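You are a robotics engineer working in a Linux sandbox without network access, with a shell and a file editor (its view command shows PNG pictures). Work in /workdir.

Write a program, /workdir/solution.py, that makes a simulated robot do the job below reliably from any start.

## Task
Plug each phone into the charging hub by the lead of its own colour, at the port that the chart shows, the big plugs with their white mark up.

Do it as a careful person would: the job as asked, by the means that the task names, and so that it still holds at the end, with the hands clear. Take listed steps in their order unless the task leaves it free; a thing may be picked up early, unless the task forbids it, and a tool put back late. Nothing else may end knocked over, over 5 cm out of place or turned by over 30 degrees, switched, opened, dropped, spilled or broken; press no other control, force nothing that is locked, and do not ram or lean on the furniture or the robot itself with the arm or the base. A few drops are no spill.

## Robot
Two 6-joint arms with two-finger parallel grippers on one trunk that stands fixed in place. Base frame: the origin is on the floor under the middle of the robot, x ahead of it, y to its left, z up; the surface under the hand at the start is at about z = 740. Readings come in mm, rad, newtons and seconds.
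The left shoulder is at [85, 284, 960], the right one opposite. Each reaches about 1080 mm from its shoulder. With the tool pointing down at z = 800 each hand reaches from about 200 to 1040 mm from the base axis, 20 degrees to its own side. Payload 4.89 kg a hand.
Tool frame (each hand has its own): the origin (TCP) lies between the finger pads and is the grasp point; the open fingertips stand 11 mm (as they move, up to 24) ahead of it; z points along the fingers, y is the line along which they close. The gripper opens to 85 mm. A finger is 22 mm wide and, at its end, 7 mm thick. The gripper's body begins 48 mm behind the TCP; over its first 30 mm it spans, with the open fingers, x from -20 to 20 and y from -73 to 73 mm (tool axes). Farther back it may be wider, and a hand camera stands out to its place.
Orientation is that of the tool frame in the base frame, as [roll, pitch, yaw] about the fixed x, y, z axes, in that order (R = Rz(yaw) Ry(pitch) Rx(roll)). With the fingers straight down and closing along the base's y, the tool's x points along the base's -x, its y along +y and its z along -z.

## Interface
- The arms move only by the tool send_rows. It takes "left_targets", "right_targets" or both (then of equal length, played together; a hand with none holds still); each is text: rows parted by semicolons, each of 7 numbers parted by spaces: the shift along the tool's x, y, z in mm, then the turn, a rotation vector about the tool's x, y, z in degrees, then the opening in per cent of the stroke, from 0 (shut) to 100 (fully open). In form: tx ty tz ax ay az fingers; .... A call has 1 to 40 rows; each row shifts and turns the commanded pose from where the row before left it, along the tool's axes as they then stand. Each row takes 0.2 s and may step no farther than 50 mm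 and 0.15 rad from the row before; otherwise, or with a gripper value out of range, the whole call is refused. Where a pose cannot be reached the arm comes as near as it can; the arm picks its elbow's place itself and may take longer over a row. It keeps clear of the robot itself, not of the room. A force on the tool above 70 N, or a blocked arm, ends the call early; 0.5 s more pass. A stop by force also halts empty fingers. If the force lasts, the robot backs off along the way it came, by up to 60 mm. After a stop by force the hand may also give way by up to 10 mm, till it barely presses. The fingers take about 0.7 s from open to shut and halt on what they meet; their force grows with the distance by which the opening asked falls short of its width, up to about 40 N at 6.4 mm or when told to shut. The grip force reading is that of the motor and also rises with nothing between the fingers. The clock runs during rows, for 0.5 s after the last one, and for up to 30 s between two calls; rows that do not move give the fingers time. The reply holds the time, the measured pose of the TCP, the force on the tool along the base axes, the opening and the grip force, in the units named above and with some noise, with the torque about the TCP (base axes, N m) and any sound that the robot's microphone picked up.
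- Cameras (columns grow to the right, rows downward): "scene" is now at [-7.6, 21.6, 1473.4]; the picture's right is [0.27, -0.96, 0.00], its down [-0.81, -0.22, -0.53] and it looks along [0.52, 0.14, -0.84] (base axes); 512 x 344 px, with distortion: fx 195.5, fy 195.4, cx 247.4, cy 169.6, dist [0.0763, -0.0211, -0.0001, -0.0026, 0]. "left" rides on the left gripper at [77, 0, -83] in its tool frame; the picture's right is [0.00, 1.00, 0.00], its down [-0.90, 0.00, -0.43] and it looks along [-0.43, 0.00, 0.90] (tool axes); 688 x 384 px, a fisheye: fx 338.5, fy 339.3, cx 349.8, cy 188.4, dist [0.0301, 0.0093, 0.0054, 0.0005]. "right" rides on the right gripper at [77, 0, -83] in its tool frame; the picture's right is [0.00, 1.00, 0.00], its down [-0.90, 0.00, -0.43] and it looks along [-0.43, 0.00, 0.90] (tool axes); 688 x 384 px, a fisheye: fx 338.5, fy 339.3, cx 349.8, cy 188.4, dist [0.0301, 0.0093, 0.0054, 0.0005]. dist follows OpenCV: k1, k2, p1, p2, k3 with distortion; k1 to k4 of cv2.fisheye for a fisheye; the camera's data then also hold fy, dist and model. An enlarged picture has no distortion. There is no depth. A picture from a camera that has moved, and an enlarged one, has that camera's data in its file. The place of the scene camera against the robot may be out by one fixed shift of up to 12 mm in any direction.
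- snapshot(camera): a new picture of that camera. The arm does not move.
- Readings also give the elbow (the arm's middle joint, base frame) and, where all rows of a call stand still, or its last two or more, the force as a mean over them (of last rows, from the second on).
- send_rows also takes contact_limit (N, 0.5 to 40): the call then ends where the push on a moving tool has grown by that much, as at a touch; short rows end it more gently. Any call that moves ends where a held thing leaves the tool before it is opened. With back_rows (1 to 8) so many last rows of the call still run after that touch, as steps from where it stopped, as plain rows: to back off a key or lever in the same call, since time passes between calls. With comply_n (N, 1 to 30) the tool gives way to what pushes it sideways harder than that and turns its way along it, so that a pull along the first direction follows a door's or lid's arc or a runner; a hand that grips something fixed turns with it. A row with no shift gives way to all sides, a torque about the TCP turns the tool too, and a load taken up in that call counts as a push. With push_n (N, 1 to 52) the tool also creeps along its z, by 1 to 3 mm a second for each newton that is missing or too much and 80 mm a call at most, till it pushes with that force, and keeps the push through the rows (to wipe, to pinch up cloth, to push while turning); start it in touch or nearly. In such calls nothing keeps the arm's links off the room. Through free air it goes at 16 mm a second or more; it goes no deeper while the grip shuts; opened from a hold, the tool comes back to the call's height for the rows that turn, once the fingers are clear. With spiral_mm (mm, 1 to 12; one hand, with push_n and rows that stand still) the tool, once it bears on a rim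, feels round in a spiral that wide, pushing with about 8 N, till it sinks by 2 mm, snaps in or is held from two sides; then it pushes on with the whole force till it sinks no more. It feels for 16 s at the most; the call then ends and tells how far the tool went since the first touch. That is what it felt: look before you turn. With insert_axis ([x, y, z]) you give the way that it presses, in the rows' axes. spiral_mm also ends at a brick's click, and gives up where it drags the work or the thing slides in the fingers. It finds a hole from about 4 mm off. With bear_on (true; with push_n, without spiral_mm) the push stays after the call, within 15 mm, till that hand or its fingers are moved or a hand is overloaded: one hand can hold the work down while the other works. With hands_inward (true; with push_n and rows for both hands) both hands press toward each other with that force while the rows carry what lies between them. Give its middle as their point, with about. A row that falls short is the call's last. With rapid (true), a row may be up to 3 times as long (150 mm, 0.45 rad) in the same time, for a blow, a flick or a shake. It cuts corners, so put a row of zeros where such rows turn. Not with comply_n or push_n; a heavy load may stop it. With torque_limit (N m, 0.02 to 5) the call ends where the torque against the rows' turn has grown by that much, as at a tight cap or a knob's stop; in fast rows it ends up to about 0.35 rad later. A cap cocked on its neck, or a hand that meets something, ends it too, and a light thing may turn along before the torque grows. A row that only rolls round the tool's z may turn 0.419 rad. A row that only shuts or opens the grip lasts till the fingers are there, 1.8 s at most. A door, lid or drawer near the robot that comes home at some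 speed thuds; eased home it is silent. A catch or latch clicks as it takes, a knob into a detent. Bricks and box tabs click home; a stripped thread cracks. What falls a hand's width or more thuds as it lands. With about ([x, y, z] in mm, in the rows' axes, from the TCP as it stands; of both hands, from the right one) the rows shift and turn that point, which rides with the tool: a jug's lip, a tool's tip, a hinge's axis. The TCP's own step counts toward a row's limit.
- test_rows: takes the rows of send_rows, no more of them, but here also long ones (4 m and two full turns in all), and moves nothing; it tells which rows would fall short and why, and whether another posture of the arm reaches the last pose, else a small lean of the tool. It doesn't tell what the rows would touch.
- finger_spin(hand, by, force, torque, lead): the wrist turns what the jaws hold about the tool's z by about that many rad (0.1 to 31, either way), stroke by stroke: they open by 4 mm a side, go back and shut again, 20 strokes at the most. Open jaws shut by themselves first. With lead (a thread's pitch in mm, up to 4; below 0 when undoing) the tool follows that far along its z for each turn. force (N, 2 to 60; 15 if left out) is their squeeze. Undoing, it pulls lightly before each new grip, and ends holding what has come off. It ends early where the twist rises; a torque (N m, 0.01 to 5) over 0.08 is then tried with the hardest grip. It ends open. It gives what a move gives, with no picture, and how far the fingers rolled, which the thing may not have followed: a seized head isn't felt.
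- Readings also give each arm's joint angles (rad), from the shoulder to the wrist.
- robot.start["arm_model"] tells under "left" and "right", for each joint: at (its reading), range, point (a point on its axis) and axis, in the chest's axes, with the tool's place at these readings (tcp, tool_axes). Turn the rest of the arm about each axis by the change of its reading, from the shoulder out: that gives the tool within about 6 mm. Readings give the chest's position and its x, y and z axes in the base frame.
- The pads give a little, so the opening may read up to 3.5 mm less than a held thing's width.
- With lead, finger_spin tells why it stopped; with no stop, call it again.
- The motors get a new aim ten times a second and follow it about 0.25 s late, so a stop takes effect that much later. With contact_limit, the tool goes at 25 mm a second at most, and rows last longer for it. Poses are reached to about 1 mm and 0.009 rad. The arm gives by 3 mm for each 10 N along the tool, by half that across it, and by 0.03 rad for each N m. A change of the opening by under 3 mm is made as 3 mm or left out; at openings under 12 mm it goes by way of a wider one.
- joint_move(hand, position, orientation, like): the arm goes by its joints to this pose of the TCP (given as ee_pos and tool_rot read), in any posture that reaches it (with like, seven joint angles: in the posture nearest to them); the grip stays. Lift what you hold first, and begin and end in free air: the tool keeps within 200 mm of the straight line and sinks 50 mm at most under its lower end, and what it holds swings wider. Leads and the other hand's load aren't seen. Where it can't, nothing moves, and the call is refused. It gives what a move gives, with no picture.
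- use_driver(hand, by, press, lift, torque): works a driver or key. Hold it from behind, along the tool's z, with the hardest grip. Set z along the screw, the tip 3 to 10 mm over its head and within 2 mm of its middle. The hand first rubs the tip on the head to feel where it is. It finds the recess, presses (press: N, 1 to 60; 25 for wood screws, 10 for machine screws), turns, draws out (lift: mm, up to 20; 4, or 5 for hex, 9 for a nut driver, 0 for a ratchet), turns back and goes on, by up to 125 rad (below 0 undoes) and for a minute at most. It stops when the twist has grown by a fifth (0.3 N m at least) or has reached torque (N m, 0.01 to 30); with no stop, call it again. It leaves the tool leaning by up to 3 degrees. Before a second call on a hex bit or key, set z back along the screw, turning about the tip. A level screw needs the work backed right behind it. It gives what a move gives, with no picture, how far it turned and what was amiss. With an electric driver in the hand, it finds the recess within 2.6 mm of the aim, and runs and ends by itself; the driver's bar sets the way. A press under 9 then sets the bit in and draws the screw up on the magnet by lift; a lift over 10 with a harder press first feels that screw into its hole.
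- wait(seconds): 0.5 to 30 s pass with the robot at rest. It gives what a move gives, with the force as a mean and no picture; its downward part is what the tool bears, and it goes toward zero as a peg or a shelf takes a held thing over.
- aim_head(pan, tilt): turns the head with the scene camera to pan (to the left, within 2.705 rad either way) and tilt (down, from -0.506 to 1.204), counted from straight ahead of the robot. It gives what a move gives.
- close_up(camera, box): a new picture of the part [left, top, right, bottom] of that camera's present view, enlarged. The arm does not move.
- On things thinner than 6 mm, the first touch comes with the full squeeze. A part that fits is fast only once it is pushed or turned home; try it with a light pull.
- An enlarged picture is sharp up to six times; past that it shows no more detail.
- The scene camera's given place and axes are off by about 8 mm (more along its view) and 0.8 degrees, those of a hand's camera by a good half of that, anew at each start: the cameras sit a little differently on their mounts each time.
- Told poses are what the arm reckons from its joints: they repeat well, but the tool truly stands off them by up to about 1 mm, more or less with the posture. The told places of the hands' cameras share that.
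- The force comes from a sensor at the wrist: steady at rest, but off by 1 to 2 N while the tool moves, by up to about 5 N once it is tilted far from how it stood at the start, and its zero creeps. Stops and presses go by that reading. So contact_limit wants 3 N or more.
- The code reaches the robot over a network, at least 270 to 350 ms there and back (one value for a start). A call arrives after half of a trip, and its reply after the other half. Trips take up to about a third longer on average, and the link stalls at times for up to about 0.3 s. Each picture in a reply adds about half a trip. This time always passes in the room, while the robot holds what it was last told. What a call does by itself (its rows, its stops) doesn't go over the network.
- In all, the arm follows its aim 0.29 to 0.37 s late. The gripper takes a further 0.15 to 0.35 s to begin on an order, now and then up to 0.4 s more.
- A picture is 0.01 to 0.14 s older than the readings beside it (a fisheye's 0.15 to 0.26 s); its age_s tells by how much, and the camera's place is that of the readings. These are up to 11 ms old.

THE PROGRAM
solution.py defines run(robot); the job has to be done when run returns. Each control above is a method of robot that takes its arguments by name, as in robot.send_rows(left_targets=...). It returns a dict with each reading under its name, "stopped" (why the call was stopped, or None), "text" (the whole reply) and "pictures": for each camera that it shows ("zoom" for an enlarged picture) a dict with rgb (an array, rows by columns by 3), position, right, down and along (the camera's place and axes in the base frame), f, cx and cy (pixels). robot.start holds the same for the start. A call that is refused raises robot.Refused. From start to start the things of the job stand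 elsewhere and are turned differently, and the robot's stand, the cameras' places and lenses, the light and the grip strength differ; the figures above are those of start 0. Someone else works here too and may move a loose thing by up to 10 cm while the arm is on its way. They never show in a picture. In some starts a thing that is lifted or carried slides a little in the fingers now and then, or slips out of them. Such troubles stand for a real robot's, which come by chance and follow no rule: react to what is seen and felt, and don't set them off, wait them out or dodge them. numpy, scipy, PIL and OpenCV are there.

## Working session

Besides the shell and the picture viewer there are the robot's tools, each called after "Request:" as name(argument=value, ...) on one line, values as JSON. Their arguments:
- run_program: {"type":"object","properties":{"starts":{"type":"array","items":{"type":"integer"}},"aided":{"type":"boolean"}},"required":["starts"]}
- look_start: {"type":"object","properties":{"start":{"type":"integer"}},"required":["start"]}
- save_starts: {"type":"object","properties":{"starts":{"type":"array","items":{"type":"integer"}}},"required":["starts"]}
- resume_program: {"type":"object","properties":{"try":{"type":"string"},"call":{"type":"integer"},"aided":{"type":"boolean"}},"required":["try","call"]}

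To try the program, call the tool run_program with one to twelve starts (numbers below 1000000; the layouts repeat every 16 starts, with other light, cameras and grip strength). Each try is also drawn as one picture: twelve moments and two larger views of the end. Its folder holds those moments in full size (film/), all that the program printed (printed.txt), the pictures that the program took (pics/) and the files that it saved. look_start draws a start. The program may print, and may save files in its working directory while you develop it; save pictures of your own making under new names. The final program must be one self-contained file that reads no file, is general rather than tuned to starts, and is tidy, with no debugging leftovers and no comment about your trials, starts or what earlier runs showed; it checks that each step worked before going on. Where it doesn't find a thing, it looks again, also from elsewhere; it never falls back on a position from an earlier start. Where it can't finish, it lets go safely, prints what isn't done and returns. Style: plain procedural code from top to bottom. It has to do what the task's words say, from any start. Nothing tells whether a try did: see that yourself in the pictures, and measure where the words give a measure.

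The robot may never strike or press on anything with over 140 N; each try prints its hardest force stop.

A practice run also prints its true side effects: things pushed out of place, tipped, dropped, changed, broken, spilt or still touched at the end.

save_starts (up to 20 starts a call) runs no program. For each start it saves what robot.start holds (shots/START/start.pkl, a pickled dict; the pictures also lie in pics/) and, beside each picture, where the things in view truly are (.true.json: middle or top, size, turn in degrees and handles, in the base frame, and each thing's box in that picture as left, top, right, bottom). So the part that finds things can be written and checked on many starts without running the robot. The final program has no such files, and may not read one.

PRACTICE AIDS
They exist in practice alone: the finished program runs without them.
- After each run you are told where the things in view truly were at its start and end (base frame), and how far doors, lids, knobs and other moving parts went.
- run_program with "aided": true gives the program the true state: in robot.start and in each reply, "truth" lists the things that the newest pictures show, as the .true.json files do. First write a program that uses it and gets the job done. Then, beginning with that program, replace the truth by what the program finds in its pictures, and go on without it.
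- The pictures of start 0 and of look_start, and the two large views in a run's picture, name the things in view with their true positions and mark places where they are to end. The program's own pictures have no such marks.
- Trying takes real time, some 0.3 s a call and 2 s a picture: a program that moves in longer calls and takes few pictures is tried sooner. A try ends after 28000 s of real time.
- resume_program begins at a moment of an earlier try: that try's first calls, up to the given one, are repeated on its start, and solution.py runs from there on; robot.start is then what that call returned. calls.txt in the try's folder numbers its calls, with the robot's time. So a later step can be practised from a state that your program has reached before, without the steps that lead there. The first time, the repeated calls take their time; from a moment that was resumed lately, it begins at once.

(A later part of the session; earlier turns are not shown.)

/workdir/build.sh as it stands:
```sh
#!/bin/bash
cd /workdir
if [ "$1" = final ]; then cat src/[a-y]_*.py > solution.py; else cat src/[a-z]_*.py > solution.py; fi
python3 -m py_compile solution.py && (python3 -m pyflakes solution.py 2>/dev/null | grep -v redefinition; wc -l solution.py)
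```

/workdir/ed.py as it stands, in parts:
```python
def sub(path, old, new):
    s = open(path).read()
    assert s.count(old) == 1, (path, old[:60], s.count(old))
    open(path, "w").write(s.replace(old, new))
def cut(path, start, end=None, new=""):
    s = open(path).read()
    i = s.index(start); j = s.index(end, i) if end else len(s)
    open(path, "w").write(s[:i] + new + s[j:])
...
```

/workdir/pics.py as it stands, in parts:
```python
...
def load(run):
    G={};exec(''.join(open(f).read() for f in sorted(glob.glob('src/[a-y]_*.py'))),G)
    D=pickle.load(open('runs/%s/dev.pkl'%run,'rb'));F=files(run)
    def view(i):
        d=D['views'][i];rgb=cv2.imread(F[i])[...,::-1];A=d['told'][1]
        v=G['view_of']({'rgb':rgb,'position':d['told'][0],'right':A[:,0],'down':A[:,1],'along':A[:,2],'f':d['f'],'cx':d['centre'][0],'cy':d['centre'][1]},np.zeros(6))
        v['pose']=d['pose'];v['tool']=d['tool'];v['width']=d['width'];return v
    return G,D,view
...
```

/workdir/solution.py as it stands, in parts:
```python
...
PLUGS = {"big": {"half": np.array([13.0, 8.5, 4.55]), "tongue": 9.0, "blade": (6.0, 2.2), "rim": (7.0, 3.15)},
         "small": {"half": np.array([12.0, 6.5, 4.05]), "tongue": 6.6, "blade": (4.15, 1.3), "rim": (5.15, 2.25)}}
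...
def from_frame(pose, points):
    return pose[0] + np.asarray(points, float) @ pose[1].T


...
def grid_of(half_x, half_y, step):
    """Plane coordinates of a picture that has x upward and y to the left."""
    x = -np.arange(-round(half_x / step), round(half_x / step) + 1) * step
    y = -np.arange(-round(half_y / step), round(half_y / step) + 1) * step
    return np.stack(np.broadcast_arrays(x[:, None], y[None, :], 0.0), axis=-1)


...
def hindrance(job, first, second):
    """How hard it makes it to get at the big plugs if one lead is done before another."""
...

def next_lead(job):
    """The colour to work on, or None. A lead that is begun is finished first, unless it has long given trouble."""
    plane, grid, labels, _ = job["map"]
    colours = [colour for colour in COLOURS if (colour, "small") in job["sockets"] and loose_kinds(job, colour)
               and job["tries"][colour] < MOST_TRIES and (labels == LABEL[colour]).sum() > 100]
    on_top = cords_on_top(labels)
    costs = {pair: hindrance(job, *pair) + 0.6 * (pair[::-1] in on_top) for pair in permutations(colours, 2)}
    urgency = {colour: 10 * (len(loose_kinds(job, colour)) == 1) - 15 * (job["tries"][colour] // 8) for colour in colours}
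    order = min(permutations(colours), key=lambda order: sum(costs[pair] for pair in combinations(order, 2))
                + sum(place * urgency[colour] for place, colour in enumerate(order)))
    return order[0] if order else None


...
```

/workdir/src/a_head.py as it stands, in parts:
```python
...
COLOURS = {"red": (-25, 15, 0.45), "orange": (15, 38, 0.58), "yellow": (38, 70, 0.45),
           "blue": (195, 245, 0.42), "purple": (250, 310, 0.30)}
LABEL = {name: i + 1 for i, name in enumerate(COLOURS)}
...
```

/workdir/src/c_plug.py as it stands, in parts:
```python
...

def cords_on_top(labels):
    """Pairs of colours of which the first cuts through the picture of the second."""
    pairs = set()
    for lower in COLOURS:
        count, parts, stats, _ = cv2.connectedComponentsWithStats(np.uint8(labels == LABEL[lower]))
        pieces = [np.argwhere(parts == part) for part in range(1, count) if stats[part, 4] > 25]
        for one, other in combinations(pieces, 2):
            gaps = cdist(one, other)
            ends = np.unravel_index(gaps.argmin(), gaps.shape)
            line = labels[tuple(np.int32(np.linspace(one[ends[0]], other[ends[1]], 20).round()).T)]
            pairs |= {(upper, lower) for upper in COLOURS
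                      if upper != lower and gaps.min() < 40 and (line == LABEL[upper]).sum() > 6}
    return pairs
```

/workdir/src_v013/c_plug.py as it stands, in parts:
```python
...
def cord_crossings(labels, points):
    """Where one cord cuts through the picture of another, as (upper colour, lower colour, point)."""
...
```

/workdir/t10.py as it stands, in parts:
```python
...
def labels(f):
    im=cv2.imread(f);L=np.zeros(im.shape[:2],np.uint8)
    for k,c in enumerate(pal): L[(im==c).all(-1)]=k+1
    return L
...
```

Request:
run_program(starts=[64,96,112,128,74,106,122,138,66,82,98,114])

```text
start 64: the program ran to its end; ended at 179 s after 75 calls; force stops 0; side effects: none; picture: runs/033_start64/film.png
truly, at the start (base frame, mm): red lead middle [412.0, 190.0, 744.0]; big red plug middle [515.0, 245.0, 745.0], turned -83.0 degrees; small red plug middle [528.0, 160.0, 745.0], turned -84.0 degrees; yellow lead middle [488.0, -110.0, 742.0]; big yellow plug middle [607.0, -95.0, 744.0], turned -105.0 degrees; small yellow plug middle [583.0, -182.0, 744.0], turned -105.0 degrees; blue lead middle [418.0, 316.0, 742.0]; big blue plug middle [494.0, 409.0, 744.0], turned -61.0 degrees; small blue plug middle [537.0, 330.0, 744.0], turned -61.0 degrees; orange lead middle [467.0, 189.0, 743.0]; big orange plug middle [584.0, 163.0, 744.0], turned -126.0 degrees; small orange plug middle [530.0, 89.0, 744.0], turned -123.0 degrees; purple lead middle [355.0, -21.0, 742.0]; big purple plug middle [442.0, 60.0, 744.0], turned -69.0 degrees; small purple plug middle [474.0, -24.0, 744.0], turned -69.0 degrees
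truly, at the end (base frame, mm): red lead middle [414.0, -78.0, 744.0]; big red plug middle [520.0, 24.0, 746.0], turned -67.0 degrees; small red plug middle [511.0, -187.0, 744.0], turned -115.0 degrees; yellow lead middle [488.0, -110.0, 742.0]; big yellow plug middle [607.0, -95.0, 744.0], turned -105.0 degrees; small yellow plug middle [583.0, -182.0, 744.0], turned -105.0 degrees; blue lead middle [418.0, 316.0, 742.0]; big blue plug middle [494.0, 409.0, 744.0], turned -61.0 degrees; small blue plug middle [537.0, 330.0, 744.0], turned -61.0 degrees; orange lead middle [453.0, 190.0, 742.0]; big orange plug middle [584.0, 161.0, 744.0], turned -113.0 degrees; small orange plug middle [523.0, 147.0, 744.0], turned -84.0 degrees; purple lead middle [355.0, -21.0, 742.0]; big purple plug middle [442.0, 60.0, 744.0], turned -69.0 degrees; small purple plug middle [474.0, -24.0, 744.0], turned -69.0 degrees; boxed phone middle [485.0, -567.0, 748.0], turned 0.0 degrees
Chart: red 2, orange 3, yellow 4, blue 1, purple 5
Not plugged in: big red, small red, big orange, small orange, big yellow, small yellow, big blue, small blue, big purple, small purple
time 178.7 seated 0 tries {}

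start 96: the program ran to its end; ended at 185 s after 75 calls; force stops 0; side effects: none; picture: runs/033_start96/film.png
truly, at the start (base frame, mm): red lead middle [412.0, 190.0, 744.0]; big red plug middle [515.0, 245.0, 745.0], turned -83.0 degrees; small red plug middle [528.0, 160.0, 745.0], turned -84.0 degrees; yellow lead middle [488.0, -110.0, 742.0]; big yellow plug middle [607.0, -95.0, 744.0], turned -105.0 degrees; small yellow plug middle [583.0, -182.0, 744.0], turned -105.0 degrees; blue lead middle [418.0, 316.0, 742.0]; big blue plug middle [494.0, 409.0, 744.0], turned -61.0 degrees; small blue plug middle [537.0, 330.0, 744.0], turned -61.0 degrees; orange lead middle [467.0, 189.0, 743.0]; big orange plug middle [584.0, 163.0, 744.0], turned -126.0 degrees; small orange plug middle [530.0, 89.0, 744.0], turned -123.0 degrees; purple lead middle [355.0, -21.0, 742.0]; big purple plug middle [442.0, 60.0, 744.0], turned -69.0 degrees; small purple plug middle [474.0, -24.0, 744.0], turned -69.0 degrees
truly, at the end (base frame, mm): red lead middle [416.0, -79.0, 744.0]; big red plug middle [520.0, 26.0, 747.0], turned -69.0 degrees; small red plug middle [514.0, -189.0, 744.0], turned -116.0 degrees; yellow lead middle [488.0, -110.0, 742.0]; big yellow plug middle [607.0, -95.0, 744.0], turned -105.0 degrees; small yellow plug middle [583.0, -182.0, 744.0], turned -105.0 degrees; blue lead middle [418.0, 316.0, 742.0]; big blue plug middle [494.0, 409.0, 744.0], turned -61.0 degrees; small blue plug middle [537.0, 330.0, 744.0], turned -61.0 degrees; orange lead middle [469.0, 191.0, 742.0]; big orange plug middle [585.0, 165.0, 744.0], turned -117.0 degrees; small orange plug middle [557.0, 146.0, 744.0], turned -92.0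 degrees; purple lead middle [355.0, -21.0, 742.0]; big purple plug middle [442.0, 60.0, 744.0], turned -69.0 degrees; small purple plug middle [474.0, -24.0, 744.0], turned -69.0 degrees; boxed phone middle [485.0, -567.0, 748.0], turned 0.0 degrees
Chart: red 2, orange 3, yellow 4, blue 1, purple 5
Not plugged in: big red, small red, big orange, small orange, big yellow, small yellow, big blue, small blue, big purple, small purple
time 184.6 seated 0 tries {}

start 112: the program ran to its end; ended at 179 s after 75 calls; force stops 0; side effects: none; picture: runs/033_start112/film.png
truly, at the start (base frame, mm): red lead middle [412.0, 190.0, 744.0]; big red plug middle [515.0, 245.0, 745.0], turned -83.0 degrees; small red plug middle [528.0, 160.0, 745.0], turned -84.0 degrees; yellow lead middle [488.0, -110.0, 742.0]; big yellow plug middle [607.0, -95.0, 744.0], turned -105.0 degrees; small yellow plug middle [583.0, -182.0, 744.0], turned -105.0 degrees; blue lead middle [418.0, 316.0, 742.0]; big blue plug middle [494.0, 409.0, 744.0], turned -61.0 degrees; small blue plug middle [537.0, 330.0, 744.0], turned -61.0 degrees; orange lead middle [467.0, 189.0, 743.0]; big orange plug middle [584.0, 163.0, 744.0], turned -126.0 degrees; small orange plug middle [530.0, 89.0, 744.0], turned -123.0 degrees; purple lead middle [355.0, -21.0, 742.0]; big purple plug middle [442.0, 60.0, 744.0], turned -69.0 degrees; small purple plug middle [474.0, -24.0, 744.0], turned -69.0 degrees
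truly, at the end (base frame, mm): red lead middle [413.0, -75.0, 744.0]; big red plug middle [518.0, 28.0, 747.0], turned -70.0 degrees; small red plug middle [511.0, -185.0, 744.0], turned -114.0 degrees; yellow lead middle [488.0, -110.0, 742.0]; big yellow plug middle [607.0, -95.0, 744.0], turned -105.0 degrees; small yellow plug middle [583.0, -182.0, 744.0], turned -105.0 degrees; blue lead middle [418.0, 316.0, 742.0]; big blue plug middle [494.0, 409.0, 744.0], turned -61.0 degrees; small blue plug middle [537.0, 330.0, 744.0], turned -61.0 degrees; orange lead middle [452.0, 192.0, 742.0]; big orange plug middle [584.0, 162.0, 744.0], turned -114.0 degrees; small orange plug middle [520.0, 146.0, 744.0], turned -85.0 degrees; purple lead middle [355.0, -21.0, 742.0]; big purple plug middle [442.0, 60.0, 744.0], turned -69.0 degrees; small purple plug middle [474.0, -24.0, 744.0], turned -69.0 degrees; boxed phone middle [485.0, -567.0, 748.0], turned 0.0 degrees
Chart: red 2, orange 3, yellow 4, blue 1, purple 5
Not plugged in: big red, small red, big orange, small orange, big yellow, small yellow, big blue, small blue, big purple, small purple
time 179.3 seated 0 tries {}

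start 128: the program ran to its end; ended at 179 s after 75 calls; force stops 0; side effects: none; picture: runs/033_start128/film.png
truly, at the start (base frame, mm): red lead middle [412.0, 190.0, 744.0]; big red plug middle [515.0, 245.0, 745.0], turned -83.0 degrees; small red plug middle [528.0, 160.0, 745.0], turned -84.0 degrees; yellow lead middle [488.0, -110.0, 742.0]; big yellow plug middle [607.0, -95.0, 744.0], turned -105.0 degrees; small yellow plug middle [583.0, -182.0, 744.0], turned -105.0 degrees; blue lead middle [418.0, 316.0, 742.0]; big blue plug middle [494.0, 409.0, 744.0], turned -61.0 degrees; small blue plug middle [537.0, 330.0, 744.0], turned -61.0 degrees; orange lead middle [467.0, 189.0, 743.0]; big orange plug middle [584.0, 163.0, 744.0], turned -126.0 degrees; small orange plug middle [530.0, 89.0, 744.0], turned -123.0 degrees; purple lead middle [355.0, -21.0, 742.0]; big purple plug middle [442.0, 60.0, 744.0], turned -69.0 degrees; small purple plug middle [474.0, -24.0, 744.0], turned -69.0 degrees
truly, at the end (base frame, mm): red lead middle [414.0, -76.0, 744.0]; big red plug middle [520.0, 27.0, 747.0], turned -70.0 degrees; small red plug middle [511.0, -187.0, 744.0], turned -115.0 degrees; yellow lead middle [488.0, -110.0, 742.0]; big yellow plug middle [607.0, -95.0, 744.0], turned -105.0 degrees; small yellow plug middle [583.0, -182.0, 744.0], turned -105.0 degrees; blue lead middle [418.0, 316.0, 742.0]; big blue plug middle [494.0, 409.0, 744.0], turned -61.0 degrees; small blue plug middle [537.0, 330.0, 744.0], turned -61.0 degrees; orange lead middle [446.0, 199.0, 742.0]; big orange plug middle [583.0, 162.0, 744.0], turned -114.0 degrees; small orange plug middle [502.0, 157.0, 744.0], turned -82.0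 degrees; purple lead middle [355.0, -21.0, 742.0]; big purple plug middle [442.0, 60.0, 744.0], turned -69.0 degrees; small purple plug middle [474.0, -24.0, 744.0], turned -69.0 degrees; boxed phone middle [485.0, -567.0, 748.0], turned 0.0 degrees
Chart: red 2, orange 3, yellow 4, blue 1, purple 5
Not plugged in: big red, small red, big orange, small orange, big yellow, small yellow, big blue, small blue, big purple, small purple
time 179.2 seated 0 tries {}

start 74: the program ran to its end; ended at 173 s after 74 calls; force stops 0; side effects: none; picture: runs/033_start74/film.png
truly, at the start (base frame, mm): red lead middle [298.0, 113.0, 744.0]; big red plug middle [420.0, 100.0, 745.0], turned -119.0 degrees; small red plug middle [365.0, 12.0, 745.0], turned -121.0 degrees; yellow lead middle [260.0, -218.0, 742.0]; big yellow plug middle [380.0, -213.0, 744.0], turned -110.0 degrees; small yellow plug middle [349.0, -298.0, 744.0], turned -110.0 degrees; blue lead middle [351.0, 182.0, 743.0]; big blue plug middle [411.0, 285.0, 744.0], turned -52.0 degrees; small blue plug middle [466.0, 214.0, 744.0], turned -52.0 degrees; orange lead middle [353.0, 6.0, 742.0]; big orange plug middle [465.0, 47.0, 744.0], turned -92.0 degrees; small orange plug middle [462.0, -43.0, 744.0], turned -92.0 degrees; purple lead middle [282.0, -113.0, 742.0]; big purple plug middle [391.0, -63.0, 744.0], turned -87.0 degrees; small purple plug middle [395.0, -153.0, 744.0], turned -87.0 degrees
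truly, at the end (base frame, mm): red lead middle [331.0, 162.0, 743.0]; big red plug middle [453.0, 164.0, 744.0], turned -123.0 degrees; small red plug middle [368.0, 18.0, 745.0], turned -153.0 degrees; yellow lead middle [260.0, -218.0, 742.0]; big yellow plug middle [380.0, -213.0, 744.0], turned -110.0 degrees; small yellow plug middle [349.0, -298.0, 744.0], turned -110.0 degrees; blue lead middle [376.0, 21.0, 748.0]; big blue plug middle [493.0, 133.0, 746.0], turned -65.0 degrees; small blue plug middle [440.0, -127.0, 745.0], turned -139.0 degrees; orange lead middle [353.0, 6.0, 742.0]; big orange plug middle [465.0, 47.0, 744.0], turned -92.0 degrees; small orange plug middle [462.0, -43.0, 744.0], turned -92.0 degrees; purple lead middle [282.0, -113.0, 742.0]; big purple plug middle [391.0, -63.0, 744.0], turned -87.0 degrees; small purple plug middle [395.0, -153.0, 744.0], turned -87.0 degrees; boxed phone middle [385.0, -617.0, 748.0], turned 0.0 degrees
Chart: red 2, orange 3, yellow 4, blue 1, purple 5
Stopped: enough
Not plugged in: big red, small red, big orange, small orange, big yellow, small yellow, big blue, small blue, big purple, small purple
time 173.1 seated 0 tries {}

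start 106: the program ran to its end; ended at 175 s after 74 calls; force stops 0; side effects: none; picture: runs/033_start106/film.png
truly, at the start (base frame, mm): red lead middle [298.0, 113.0, 744.0]; big red plug middle [420.0, 100.0, 745.0], turned -119.0 degrees; small red plug middle [365.0, 12.0, 745.0], turned -121.0 degrees; yellow lead middle [260.0, -218.0, 742.0]; big yellow plug middle [380.0, -213.0, 744.0], turned -110.0 degrees; small yellow plug middle [349.0, -298.0, 744.0], turned -110.0 degrees; blue lead middle [351.0, 182.0, 743.0]; big blue plug middle [411.0, 285.0, 744.0], turned -52.0 degrees; small blue plug middle [466.0, 214.0, 744.0], turned -52.0 degrees; orange lead middle [353.0, 6.0, 742.0]; big orange plug middle [465.0, 47.0, 744.0], turned -92.0 degrees; small orange plug middle [462.0, -43.0, 744.0], turned -92.0 degrees; purple lead middle [282.0, -113.0, 742.0]; big purple plug middle [391.0, -63.0, 744.0], turned -87.0 degrees; small purple plug middle [395.0, -153.0, 744.0], turned -87.0 degrees
truly, at the end (base frame, mm): red lead middle [338.0, 167.0, 743.0]; big red plug middle [476.0, 202.0, 744.0], turned -103.0 degrees; small red plug middle [367.0, 17.0, 745.0], turned -153.0 degrees; yellow lead middle [260.0, -218.0, 742.0]; big yellow plug middle [380.0, -213.0, 744.0], turned -110.0 degrees; small yellow plug middle [349.0, -298.0, 744.0], turned -110.0 degrees; blue lead middle [378.0, 22.0, 749.0]; big blue plug middle [494.0, 135.0, 746.0], turned -66.0 degrees; small blue plug middle [442.0, -126.0, 745.0], turned -137.0 degrees; orange lead middle [353.0, 6.0, 742.0]; big orange plug middle [465.0, 47.0, 744.0], turned -92.0 degrees; small orange plug middle [462.0, -43.0, 744.0], turned -92.0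 degrees; purple lead middle [282.0, -113.0, 742.0]; big purple plug middle [391.0, -63.0, 744.0], turned -87.0 degrees; small purple plug middle [395.0, -153.0, 744.0], turned -87.0 degrees; boxed phone middle [385.0, -617.0, 748.0], turned 0.0 degrees
Chart: red 2, orange 3, yellow 4, blue 1, purple 5
Stopped: enough
Not plugged in: big red, small red, big orange, small orange, big yellow, small yellow, big blue, small blue, big purple, small purple
time 175.1 seated 0 tries {}

start 122: the program ran to its end; ended at 177 s after 74 calls; force stops 0; side effects: none; picture: runs/033_start122/film.png
truly, at the start (base frame, mm): red lead middle [298.0, 113.0, 744.0]; big red plug middle [420.0, 100.0, 745.0], turned -119.0 degrees; small red plug middle [365.0, 12.0, 745.0], turned -121.0 degrees; yellow lead middle [260.0, -218.0, 742.0]; big yellow plug middle [380.0, -213.0, 744.0], turned -110.0 degrees; small yellow plug middle [349.0, -298.0, 744.0], turned -110.0 degrees; blue lead middle [351.0, 182.0, 743.0]; big blue plug middle [411.0, 285.0, 744.0], turned -52.0 degrees; small blue plug middle [466.0, 214.0, 744.0], turned -52.0 degrees; orange lead middle [353.0, 6.0, 742.0]; big orange plug middle [465.0, 47.0, 744.0], turned -92.0 degrees; small orange plug middle [462.0, -43.0, 744.0], turned -92.0 degrees; purple lead middle [282.0, -113.0, 742.0]; big purple plug middle [391.0, -63.0, 744.0], turned -87.0 degrees; small purple plug middle [395.0, -153.0, 744.0], turned -87.0 degrees
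truly, at the end (base frame, mm): red lead middle [331.0, 163.0, 743.0]; big red plug middle [453.0, 171.0, 744.0], turned -122.0 degrees; small red plug middle [368.0, 18.0, 745.0], turned -153.0 degrees; yellow lead middle [260.0, -218.0, 742.0]; big yellow plug middle [380.0, -213.0, 744.0], turned -110.0 degrees; small yellow plug middle [349.0, -298.0, 744.0], turned -110.0 degrees; blue lead middle [382.0, 13.0, 749.0]; big blue plug middle [497.0, 116.0, 746.0], turned -69.0 degrees; small blue plug middle [453.0, -128.0, 745.0], turned -136.0 degrees; orange lead middle [353.0, 6.0, 742.0]; big orange plug middle [465.0, 47.0, 744.0], turned -92.0 degrees; small orange plug middle [462.0, -43.0, 744.0], turned -92.0 degrees; purple lead middle [282.0, -113.0, 742.0]; big purple plug middle [391.0, -63.0, 744.0], turned -87.0 degrees; small purple plug middle [395.0, -153.0, 744.0], turned -87.0 degrees; boxed phone middle [385.0, -617.0, 748.0], turned 0.0 degrees
Chart: red 2, orange 3, yellow 4, blue 1, purple 5
Stopped: enough
Not plugged in: big red, small red, big orange, small orange, big yellow, small yellow, big blue, small blue, big purple, small purple
time 177.3 seated 0 tries {}

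start 138: the program ran to its end; ended at 177 s after 74 calls; force stops 0; side effects: none; picture: runs/033_start138/film.png
truly, at the start (base frame, mm): red lead middle [298.0, 113.0, 744.0]; big red plug middle [420.0, 100.0, 745.0], turned -119.0 degrees; small red plug middle [365.0, 12.0, 745.0], turned -121.0 degrees; yellow lead middle [260.0, -218.0, 742.0]; big yellow plug middle [380.0, -213.0, 744.0], turned -110.0 degrees; small yellow plug middle [349.0, -298.0, 744.0], turned -110.0 degrees; blue lead middle [351.0, 182.0, 743.0]; big blue plug middle [411.0, 285.0, 744.0], turned -52.0 degrees; small blue plug middle [466.0, 214.0, 744.0], turned -52.0 degrees; orange lead middle [353.0, 6.0, 742.0]; big orange plug middle [465.0, 47.0, 744.0], turned -92.0 degrees; small orange plug middle [462.0, -43.0, 744.0], turned -92.0 degrees; purple lead middle [282.0, -113.0, 742.0]; big purple plug middle [391.0, -63.0, 744.0], turned -87.0 degrees; small purple plug middle [395.0, -153.0, 744.0], turned -87.0 degrees
truly, at the end (base frame, mm): red lead middle [330.0, 166.0, 743.0]; big red plug middle [458.0, 189.0, 744.0], turned -111.0 degrees; small red plug middle [368.0, 19.0, 745.0], turned -153.0 degrees; yellow lead middle [260.0, -218.0, 742.0]; big yellow plug middle [380.0, -213.0, 744.0], turned -110.0 degrees; small yellow plug middle [349.0, -298.0, 744.0], turned -110.0 degrees; blue lead middle [381.0, 12.0, 749.0]; big blue plug middle [496.0, 118.0, 746.0], turned -68.0 degrees; small blue plug middle [452.0, -130.0, 745.0], turned -137.0 degrees; orange lead middle [353.0, 6.0, 742.0]; big orange plug middle [465.0, 47.0, 744.0], turned -92.0 degrees; small orange plug middle [462.0, -43.0, 744.0], turned -92.0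 degrees; purple lead middle [282.0, -113.0, 742.0]; big purple plug middle [391.0, -63.0, 744.0], turned -87.0 degrees; small purple plug middle [395.0, -153.0, 744.0], turned -87.0 degrees; boxed phone middle [385.0, -617.0, 748.0], turned 0.0 degrees
Chart: red 2, orange 3, yellow 4, blue 1, purple 5
Stopped: enough
Not plugged in: big red, small red, big orange, small orange, big yellow, small yellow, big blue, small blue, big purple, small purple
time 176.6 seated 0 tries {}

start 66: the program ran to its end; ended at 181 s after 73 calls; force stops 0; side effects: none; picture: runs/033_start66/film.png
truly, at the start (base frame, mm): red lead middle [428.0, 98.0, 742.0]; big red plug middle [545.0, 124.0, 744.0], turned -99.0 degrees; small red plug middle [530.0, 35.0, 744.0], turned -99.0 degrees; yellow lead middle [409.0, -285.0, 743.0]; big yellow plug middle [525.0, -311.0, 745.0], turned -124.0 degrees; small yellow plug middle [474.0, -385.0, 744.0], turned -124.0 degrees; blue lead middle [383.0, 290.0, 742.0]; big blue plug middle [499.0, 263.0, 744.0], turned -125.0 degrees; small blue plug middle [447.0, 190.0, 744.0], turned -125.0 degrees; orange lead middle [382.0, -113.0, 742.0]; big orange plug middle [444.0, -11.0, 744.0], turned -53.0 degrees; small orange plug middle [498.0, -83.0, 744.0], turned -53.0 degrees; purple lead middle [420.0, -259.0, 744.0]; big purple plug middle [506.0, -177.0, 744.0], turned -70.0 degrees; small purple plug middle [541.0, -262.0, 744.0], turned -69.0 degrees
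truly, at the end (base frame, mm): red lead middle [428.0, 98.0, 742.0]; big red plug middle [545.0, 124.0, 744.0], turned -99.0 degrees; small red plug middle [530.0, 35.0, 744.0], turned -99.0 degrees; yellow lead middle [441.0, -164.0, 746.0]; big yellow plug middle [550.0, -43.0, 747.0], turned -63.0 degrees; small yellow plug middle [495.0, -328.0, 745.0], turned -152.0 degrees; blue lead middle [383.0, 290.0, 742.0]; big blue plug middle [499.0, 263.0, 744.0], turned -125.0 degrees; small blue plug middle [447.0, 190.0, 744.0], turned -125.0 degrees; orange lead middle [382.0, -113.0, 742.0]; big orange plug middle [444.0, -11.0, 744.0], turned -53.0 degrees; small orange plug middle [498.0, -83.0, 744.0], turned -53.0 degrees; purple lead middle [439.0, -287.0, 742.0]; big purple plug middle [509.0, -178.0, 744.0], turned -50.0 degrees; small purple plug middle [547.0, -264.0, 744.0], turned -48.0 degrees; boxed phone middle [435.0, -667.0, 748.0], turned 0.0 degrees
Chart: red 2, orange 3, yellow 4, blue 1, purple 5
Stopped: enough
Not plugged in: big red, small red, big orange, small orange, big yellow, small yellow, big blue, small blue, big purple, small purple
time 181.2 seated 0 tries {}

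start 82: the program ran to its end; ended at 173 s after 73 calls; force stops 0; side effects: none; picture: runs/033_start82/film.png
truly, at the start (base frame, mm): red lead middle [428.0, 98.0, 742.0]; big red plug middle [545.0, 124.0, 744.0], turned -99.0 degrees; small red plug middle [530.0, 35.0, 744.0], turned -99.0 degrees; yellow lead middle [409.0, -285.0, 743.0]; big yellow plug middle [525.0, -311.0, 745.0], turned -124.0 degrees; small yellow plug middle [474.0, -385.0, 744.0], turned -124.0 degrees; blue lead middle [383.0, 290.0, 742.0]; big blue plug middle [499.0, 263.0, 744.0], turned -125.0 degrees; small blue plug middle [447.0, 190.0, 744.0], turned -125.0 degrees; orange lead middle [382.0, -113.0, 742.0]; big orange plug middle [444.0, -11.0, 744.0], turned -53.0 degrees; small orange plug middle [498.0, -83.0, 744.0], turned -53.0 degrees; purple lead middle [420.0, -259.0, 744.0]; big purple plug middle [506.0, -177.0, 744.0], turned -70.0 degrees; small purple plug middle [541.0, -262.0, 744.0], turned -69.0 degrees
truly, at the end (base frame, mm): red lead middle [428.0, 98.0, 742.0]; big red plug middle [545.0, 124.0, 744.0], turned -99.0 degrees; small red plug middle [530.0, 35.0, 744.0], turned -99.0 degrees; yellow lead middle [403.0, -272.0, 742.0]; big yellow plug middle [524.0, -263.0, 744.0], turned -115.0 degrees; small yellow plug middle [474.0, -385.0, 744.0], turned -127.0 degrees; blue lead middle [383.0, 290.0, 742.0]; big blue plug middle [499.0, 263.0, 744.0], turned -125.0 degrees; small blue plug middle [447.0, 190.0, 744.0], turned -125.0 degrees; orange lead middle [382.0, -113.0, 742.0]; big orange plug middle [444.0, -11.0, 744.0], turned -53.0 degrees; small orange plug middle [498.0, -83.0, 744.0], turned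 -53.0 degrees; purple lead middle [404.0, -142.0, 745.0]; big purple plug middle [546.0, -77.0, 747.0], turned -90.0 degrees; small purple plug middle [433.0, -295.0, 744.0], turned -147.0 degrees; boxed phone middle [435.0, -667.0, 748.0], turned 0.0 degrees
Chart: red 2, orange 3, yellow 4, blue 1, purple 5
Stopped: enough
Not plugged in: big red, small red, big orange, small orange, big yellow, small yellow, big blue, small blue, big purple, small purple
time 172.5 seated 0 tries {}

start 98: the program ran to its end; ended at 172 s after 73 calls; force stops 0; side effects: none; picture: runs/033_start98/film.png
truly, at the start (base frame, mm): red lead middle [428.0, 98.0, 742.0]; big red plug middle [545.0, 124.0, 744.0], turned -99.0 degrees; small red plug middle [530.0, 35.0, 744.0], turned -99.0 degrees; yellow lead middle [409.0, -285.0, 743.0]; big yellow plug middle [525.0, -311.0, 745.0], turned -124.0 degrees; small yellow plug middle [474.0, -385.0, 744.0], turned -124.0 degrees; blue lead middle [383.0, 290.0, 742.0]; big blue plug middle [499.0, 263.0, 744.0], turned -125.0 degrees; small blue plug middle [447.0, 190.0, 744.0], turned -125.0 degrees; orange lead middle [382.0, -113.0, 742.0]; big orange plug middle [444.0, -11.0, 744.0], turned -53.0 degrees; small orange plug middle [498.0, -83.0, 744.0], turned -53.0 degrees; purple lead middle [420.0, -259.0, 744.0]; big purple plug middle [506.0, -177.0, 744.0], turned -70.0 degrees; small purple plug middle [541.0, -262.0, 744.0], turned -69.0 degrees; cable packet middle [585.0, -672.0, 750.0], turned -2.0 degrees
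truly, at the end (base frame, mm): red lead middle [428.0, 98.0, 742.0]; big red plug middle [545.0, 124.0, 744.0], turned -99.0 degrees; small red plug middle [530.0, 35.0, 744.0], turned -99.0 degrees; yellow lead middle [448.0, -170.0, 746.0]; big yellow plug middle [553.0, -42.0, 747.0], turned -62.0 degrees; small yellow plug middle [502.0, -336.0, 745.0], turned -154.0 degrees; blue lead middle [383.0, 290.0, 742.0]; big blue plug middle [499.0, 263.0, 744.0], turned -125.0 degrees; small blue plug middle [447.0, 190.0, 744.0], turned -125.0 degrees; orange lead middle [382.0, -113.0, 742.0]; big orange plug middle [444.0, -11.0, 744.0], turned -53.0 degrees; small orange plug middle [498.0, -83.0, 744.0], turned -53.0 degrees; purple lead middle [440.0, -288.0, 742.0]; big purple plug middle [510.0, -179.0, 744.0], turned -49.0 degrees; small purple plug middle [546.0, -264.0, 744.0], turned -47.0 degrees; boxed phone middle [435.0, -667.0, 748.0], turned 0.0 degrees
Chart: red 2, orange 3, yellow 4, blue 1, purple 5
Stopped: enough
Not plugged in: big red, small red, big orange, small orange, big yellow, small yellow, big blue, small blue, big purple, small purple
time 172.1 seated 0 tries {}

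start 114: the program ran to its end; ended at 174 s after 75 calls; force stops 0; side effects: none; picture: runs/033_start114/film.png
truly, at the start (base frame, mm): red lead middle [428.0, 98.0, 742.0]; big red plug middle [545.0, 124.0, 744.0], turned -99.0 degrees; small red plug middle [530.0, 36.0, 744.0], turned -99.0 degrees; yellow lead middle [409.0, -285.0, 743.0]; big yellow plug middle [525.0, -311.0, 745.0], turned -124.0 degrees; small yellow plug middle [474.0, -385.0, 744.0], turned -124.0 degrees; blue lead middle [382.0, 290.0, 742.0]; big blue plug middle [499.0, 264.0, 744.0], turned -125.0 degrees; small blue plug middle [447.0, 190.0, 744.0], turned -125.0 degrees; orange lead middle [382.0, -113.0, 742.0]; big orange plug middle [444.0, -11.0, 744.0], turned -53.0 degrees; small orange plug middle [498.0, -83.0, 744.0], turned -53.0 degrees; purple lead middle [420.0, -258.0, 744.0]; big purple plug middle [506.0, -177.0, 744.0], turned -70.0 degrees; small purple plug middle [541.0, -261.0, 744.0], turned -69.0 degrees; cable packet middle [585.0, -672.0, 750.0], turned -2.0 degrees
truly, at the end (base frame, mm): red lead middle [428.0, 98.0, 742.0]; big red plug middle [545.0, 124.0, 744.0], turned -99.0 degrees; small red plug middle [530.0, 36.0, 744.0], turned -99.0 degrees; yellow lead middle [405.0, -272.0, 742.0]; big yellow plug middle [526.0, -267.0, 744.0], turned -115.0 degrees; small yellow plug middle [474.0, -385.0, 744.0], turned -126.0 degrees; blue lead middle [382.0, 290.0, 742.0]; big blue plug middle [499.0, 264.0, 744.0], turned -125.0 degrees; small blue plug middle [447.0, 190.0, 744.0], turned -125.0 degrees; orange lead middle [382.0, -113.0, 742.0]; big orange plug middle [444.0, -11.0, 744.0], turned -53.0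 degrees; small orange plug middle [498.0, -83.0, 744.0], turned -53.0 degrees; purple lead middle [405.0, -144.0, 745.0]; big purple plug middle [546.0, -80.0, 747.0], turned -90.0 degrees; small purple plug middle [435.0, -297.0, 744.0], turned -147.0 degrees; boxed phone middle [435.0, -667.0, 748.0], turned 0.0 degrees
Chart: red 2, orange 3, yellow 4, blue 1, purple 5
Stopped: enough
Not plugged in: big red, small red, big orange, small orange, big yellow, small yellow, big blue, small blue, big purple, small purple
time 173.6 seated 0 tries {}
```

```bash
cd /workdir && cp -r src src_v033 && python3 - <<'E'
from ed import *
cut(C, 'def cords_on_top(labels):', '    return pairs\n', '''def cord_crossings(labels):
    """Where the picture of a cord is cut by that of another, as (upper colour, lower colour, pixel)."""
    found = []
    for lower in COLOURS:
        count, parts, stats, _ = cv2.connectedComponentsWithStats(np.uint8(labels == LABEL[lower]))
        pieces = [np.argwhere(parts == part) for part in range(1, count) if stats[part, 4] > 25]
        for one, other in combinations(pieces, 2):
            gaps = cdist(one, other)
            ends = np.unravel_index(gaps.argmin(), gaps.shape)
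            line = np.int32(np.linspace(one[ends[0]], other[ends[1]], 20).round())
            found += [(upper, lower, tuple(line[10])) for upper in COLOURS
                      if upper != lower and gaps.min() < 40 and (labels[tuple(line.T)] == LABEL[upper]).sum() > 6]
    return found
''')
E
tail -20 src/c_plug.py; cat ed.py
```

```text
        aside = ahead[:, 1].mean() if shows else 0.0
        pose = nudged(pose, [-4, aside, 0, 0, 0, -5 * aside])
        strand.append((pose, shows))
    return strand


def cord_crossings(labels):
    """Where the picture of a cord is cut by that of another, as (upper colour, lower colour, pixel)."""
    found = []
    for lower in COLOURS:
        count, parts, stats, _ = cv2.connectedComponentsWithStats(np.uint8(labels == LABEL[lower]))
        pieces = [np.argwhere(parts == part) for part in range(1, count) if stats[part, 4] > 25]
        for one, other in combinations(pieces, 2):
            gaps = cdist(one, other)
            ends = np.unravel_index(gaps.argmin(), gaps.shape)
            line = np.int32(np.linspace(one[ends[0]], other[ends[1]], 20).round())
            found += [(upper, lower, tuple(line[10])) for upper in COLOURS
                      if upper != lower and gaps.min() < 40 and (labels[tuple(line.T)] == LABEL[upper]).sum() > 6]
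    return found
    return pairs
def sub(path, old, new):
    s = open(path).read()
    assert s.count(old) == 1, (path, old[:60], s.count(old))
    open(path, "w").write(s.replace(old, new))
def cut(path, start, end=None, new=""):
    s = open(path).read()
    i = s.index(start); j = s.index(end, i) if end else len(s)
    open(path, "w").write(s[:i] + new + s[j:])
A, B, C, D, E, F, G, H, Z = ("src/%s.py" % n for n in "a_head b_see c_plug d_move e_setup f_find g_work h_plan z_dev".split())
```

```bash
cd /workdir && python3 - <<'E'
from ed import *
sub(C, "    return found\n    return pairs\n", "    return found\n")
sub(H, '''def next_lead(job):''', '''def burden(job, crossings, first, second):
    """How likely a lead that is lifted first takes the second along. Near its plugs a lead on top slips off easily."""
    plane, grid = job["map"][:2]
    ends = [job["loose"][second, kind][0] for kind in PLUGS if (second, kind) in job["loose"]]
    points = [from_frame(plane, grid[pixel]) for upper, lower, pixel in crossings if (upper, lower) == (second, first)]
    return len(points) * sum(0.3 + min([150] + [np.linalg.norm(point - end) for end in ends]) / 150 for point in points)


def next_lead(job):''')
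sub(H, '''    on_top = cords_on_top(labels)
    costs = {pair: hindrance(job, *pair) + 0.6 * (pair[::-1] in on_top) for pair in permutations(colours, 2)}''', '''    crossings = cord_crossings(labels)
    costs = {pair: hindrance(job, *pair) + burden(job, crossings, *pair) for pair in permutations(colours, 2)}''')
E
./build.sh final; cat > t_order.py <<'E'
import glob,re,pickle,sys
from solution import *
seen=Counter()
for f in sorted(glob.glob('runs/0*_start*/state_00.pkl'),reverse=True):
    r,s=map(int,re.findall(r'runs/(\d+)_start(\d+)',f)[0])
    if r in range(23,32) or r<17: continue
    seen[s%16]+=1
    if seen[s%16]>(8 if s%16 in (0,2,10) else 2): continue
    job=pickle.load(open(f,'rb'))
    plane,_,labels,free=job["map"]
    job["map"]=plane,grid_of(190,470,1.0),labels,free
    job["tries"]=Counter()
    cr=cord_crossings(labels)
    colours=list(COLOURS)
    hc={p:hindrance(job,*p) for p in permutations(colours,2)}
    bc={p:burden(job,cr,*p) for p in permutations(colours,2)}
    old={p:0.6*(bc[p]>0) for p in bc}
    out=[]
    for c in (old,bc):
        order=min(permutations(colours),key=lambda o:sum(hc[p]+c[p] for p in combinations(o,2)))
        out.append("".join(x[0] for x in order)+" h%.1f b%.1f"%(sum(hc[p] for p in combinations(order,2)),sum(bc[p] for p in combinations(order,2))))
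    print("L%2d"%(s%16),f[5:17].ljust(13),out," ".join("%s/%s:%.1f"%(p[1][0],p[0][0],v) for p,v in bc.items() if v)," | "," ".join("%s<%s:%.1f"%(p[0][0],p[1][0],v) for p,v in hc.items() if v>.25))
E
python3 t_order.py | sort
```

```text
1474 solution.py
L 0 032_start0/s  ['poryb h0.1 b3.0', 'pryob h1.3 b1.3'] o/r:1.3 r/o:3.0  |  r<o:1.3 y<r:1.0 b<o:1.0 b<p:0.8
L 0 032_start16/  ['poryb h0.1 b3.0', 'pryob h1.3 b1.3'] o/r:1.3 r/o:3.0  |  r<o:1.3 y<r:1.0 b<o:1.0 b<p:0.8
L 0 032_start32/  ['poryb h0.1 b3.0', 'pryob h1.3 b1.3'] o/r:1.3 r/o:3.0  |  r<o:1.3 y<r:1.0 b<o:1.0 b<p:0.8
L 0 032_start48/  ['poryb h0.1 b3.0', 'pryob h1.3 b1.3'] o/r:1.3 r/o:3.0  |  r<o:1.3 y<r:1.0 b<o:1.0 b<p:0.8
L 0 033_start112  ['poryb h0.2 b3.0', 'pryob h1.3 b1.3'] o/r:1.3 r/o:3.0  |  r<o:1.3 y<r:1.0 b<o:1.0 b<p:0.8
L 0 033_start128  ['poryb h0.1 b3.0', 'pryob h1.3 b1.3'] o/r:1.3 r/o:3.0  |  r<o:1.3 y<r:1.0 b<o:1.0 b<p:0.7
L 0 033_start64/  ['poryb h0.1 b3.0', 'pryob h1.3 b1.3'] o/r:1.3 r/o:3.0  |  r<o:1.2 y<r:1.0 b<o:1.0 b<p:0.8
L 0 033_start96/  ['poryb h0.1 b3.0', 'pryob h1.2 b1.3'] o/r:1.3 r/o:3.0  |  r<o:1.2 y<r:1.0 b<o:1.0 b<p:0.7
L 2 022_start34/  ['pobry h1.1 b0.0', 'pobry h1.1 b0.0'] p/y:1.2  |  r<b:0.3 y<r:0.8 y<o:1.0 b<o:1.0 b<p:0.4 p<y:1.0
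L 2 033_start114  ['orypb h0.5 b1.2', 'orypb h0.5 b1.2'] p/y:1.2 y/p:0.7  |  r<b:0.4 y<r:0.8 y<o:1.0 b<o:1.0 b<p:0.3 p<y:1.0
L 2 033_start66/  ['orypb h0.4 b1.2', 'orypb h0.4 b1.2'] p/y:1.2 y/p:0.6  |  r<b:0.3 y<r:0.9 y<o:1.0 b<o:1.0 b<p:0.4 p<y:1.0
L 2 033_start82/  ['orypb h0.4 b1.2', 'orypb h0.4 b1.2'] p/y:1.2 y/p:0.6  |  r<b:0.3 y<r:0.8 y<o:1.0 b<o:1.0 b<p:0.3 p<y:1.0
L 2 033_start98/  ['obryp h0.5 b1.2', 'obryp h0.5 b1.2'] p/y:1.2 y/p:0.6  |  r<b:0.4 y<r:0.7 y<o:1.0 b<o:1.0 b<p:0.3 p<y:1.0
L 3 022_start35/  ['yopbr h1.3 b0.0', 'yopbr h1.3 b0.0'] y/p:1.2  |  r<o:0.6 r<b:1.2 o<y:1.0 y<r:1.0 b<p:1.0 p<y:0.6
L 4 022_start68/  ['orypb h0.7 b0.0', 'orypb h0.7 b0.0'] o/p:1.0  |  o<p:0.5 y<r:1.0 y<o:1.0 b<o:0.3 b<p:1.0 p<y:0.3
L 5 022_start85/  ['pobry h1.8 b0.0', 'pobry h1.8 b0.0'] p/o:1.0  |  r<o:0.6 o<p:0.9 y<r:1.0 b<p:1.0 p<o:0.9 p<y:0.8
L 6 022_start54/  ['roypb h0.1 b0.0', 'roypb h0.1 b0.0']   |  y<r:1.0 y<o:0.9 b<o:0.4 b<p:0.9 p<y:0.7
L 7 022_start39/  ['brypo h0.9 b0.0', 'brypo h0.9 b0.0'] y/p:0.5  |  r<o:0.3 r<b:1.9 o<p:0.9 y<r:1.0 y<o:0.5
L 9 022_start41/  ['rypob h0.3 b1.3', 'ypobr h1.1 b0.0'] o/r:1.3 y/p:1.3  |  o<y:1.0 o<p:1.0 y<r:1.0 b<o:0.8 b<p:1.0 p<y:0.4
L10 032_start10/  ['roypb h2.1 b1.3', 'ypbro h2.4 b0.7'] b/r:1.3 r/o:0.7 r/b:0.7  |  r<b:0.9 o<p:1.0 y<o:0.8 b<r:1.0 b<p:1.0 p<o:0.4 p<y:1.0
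L10 032_start26/  ['roypb h2.0 b1.3', 'ypbro h2.4 b0.7'] b/r:1.3 r/o:0.8 r/b:0.7  |  r<b:0.9 o<p:1.0 y<o:0.8 b<r:1.0 b<p:1.0 p<o:0.5 p<y:1.0
L10 032_start42/  ['roypb h2.0 b1.3', 'ypbro h2.5 b0.7'] b/r:1.3 r/o:0.7 r/b:0.7  |  r<b:0.9 o<p:1.0 y<o:0.8 b<r:1.0 b<p:1.0 p<o:0.5 p<y:1.0
L10 032_start58/  ['roypb h2.0 b1.3', 'ypbro h2.4 b0.7'] b/r:1.3 r/o:0.7 r/b:0.7  |  r<b:0.9 o<p:1.0 y<o:0.8 b<r:1.0 b<p:1.0 p<o:0.5 p<y:1.0
L10 033_start106  ['roypb h2.0 b1.3', 'ypbro h2.5 b0.7'] b/r:1.3 r/o:0.7 r/b:0.7  |  r<b:0.9 o<p:1.0 y<o:0.8 b<r:1.0 b<p:1.0 p<o:0.5 p<y:1.0
L10 033_start122  ['roypb h2.0 b1.3', 'ypbro h2.5 b0.7'] b/r:1.3 r/o:0.7 r/b:0.7  |  r<b:0.8 o<p:1.0 y<o:0.7 b<r:1.0 b<p:1.0 p<o:0.6 p<y:1.0
L10 033_start138  ['roypb h2.1 b1.3', 'ypbro h2.4 b0.7'] b/r:1.3 r/o:0.7 r/b:0.7  |  r<b:0.9 o<p:1.0 y<o:0.7 b<r:1.0 b<p:1.0 p<o:0.5 p<y:1.0
L10 033_start74/  ['roypb h2.0 b1.3', 'ypbro h2.4 b0.7'] b/r:1.3 r/o:0.7 r/b:0.7  |  r<b:0.9 o<p:1.0 y<o:0.7 b<r:1.0 b<p:1.0 p<o:0.5 p<y:1.0
L11 022_start43/  ['ryopb h0.7 b1.1', 'rypob h1.6 b0.0'] p/o:1.1  |  o<y:0.5 o<p:0.7 b<r:1.0 b<p:0.4 p<o:1.5
L12 022_start44/  ['rypob h2.6 b0.0', 'rypob h2.6 b0.0'] r/o:1.3 r/b:1.2  |  r<b:1.0 o<y:1.0 y<r:0.7 y<o:1.0 y<p:0.5 b<r:0.9 p<y:0.5
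L14 022_start30/  ['orypb h0.2 b4.4', 'obryp h1.0 b0.0'] b/r:4.4  |  r<o:0.6 y<r:1.0 b<p:0.9 p<y:1.0
L15 017_start31/  ['orypb h0.2 b0.0', 'orypb h0.2 b0.0'] o/r:1.2 o/b:4.3  |  r<o:0.9 y<r:1.0 y<o:0.8 b<r:0.8 b<p:0.5Traceback (most recent call last):
  File "/workdir/t_order.py", line 15, in <module>
    hc={p:hindrance(job,*p) for p in permutations(colours,2)}
          ~~~~~~~~~^^^^^^^^
  File "/workdir/solution.py", line 1379, in hindrance
    for colour, cord, reach in ((first, from_frame(plane, grid[labels == LABEL[second]]), 21), (second, finished_cord(job, first), 32)):
                                                                                                        ~~~~~~~~~~~~~^^^^^^^^^^^^
  File "/workdir/solution.py", line 1368, in finished_cord
    big, small = (to_frame(job["row"], job["sockets"][colour, kind][0])[1] for kind in PLUGS)
    ^^^^^^^^^^
  File "/workdir/solution.py", line 1368, in <genexpr>
    big, small = (to_frame(job["row"], job["sockets"][colour, kind][0])[1] for kind in PLUGS)
                                       ~~~~~~~~~~~~~~^^^^^^^^^^^^^^
KeyError: ('red', 'big')
```

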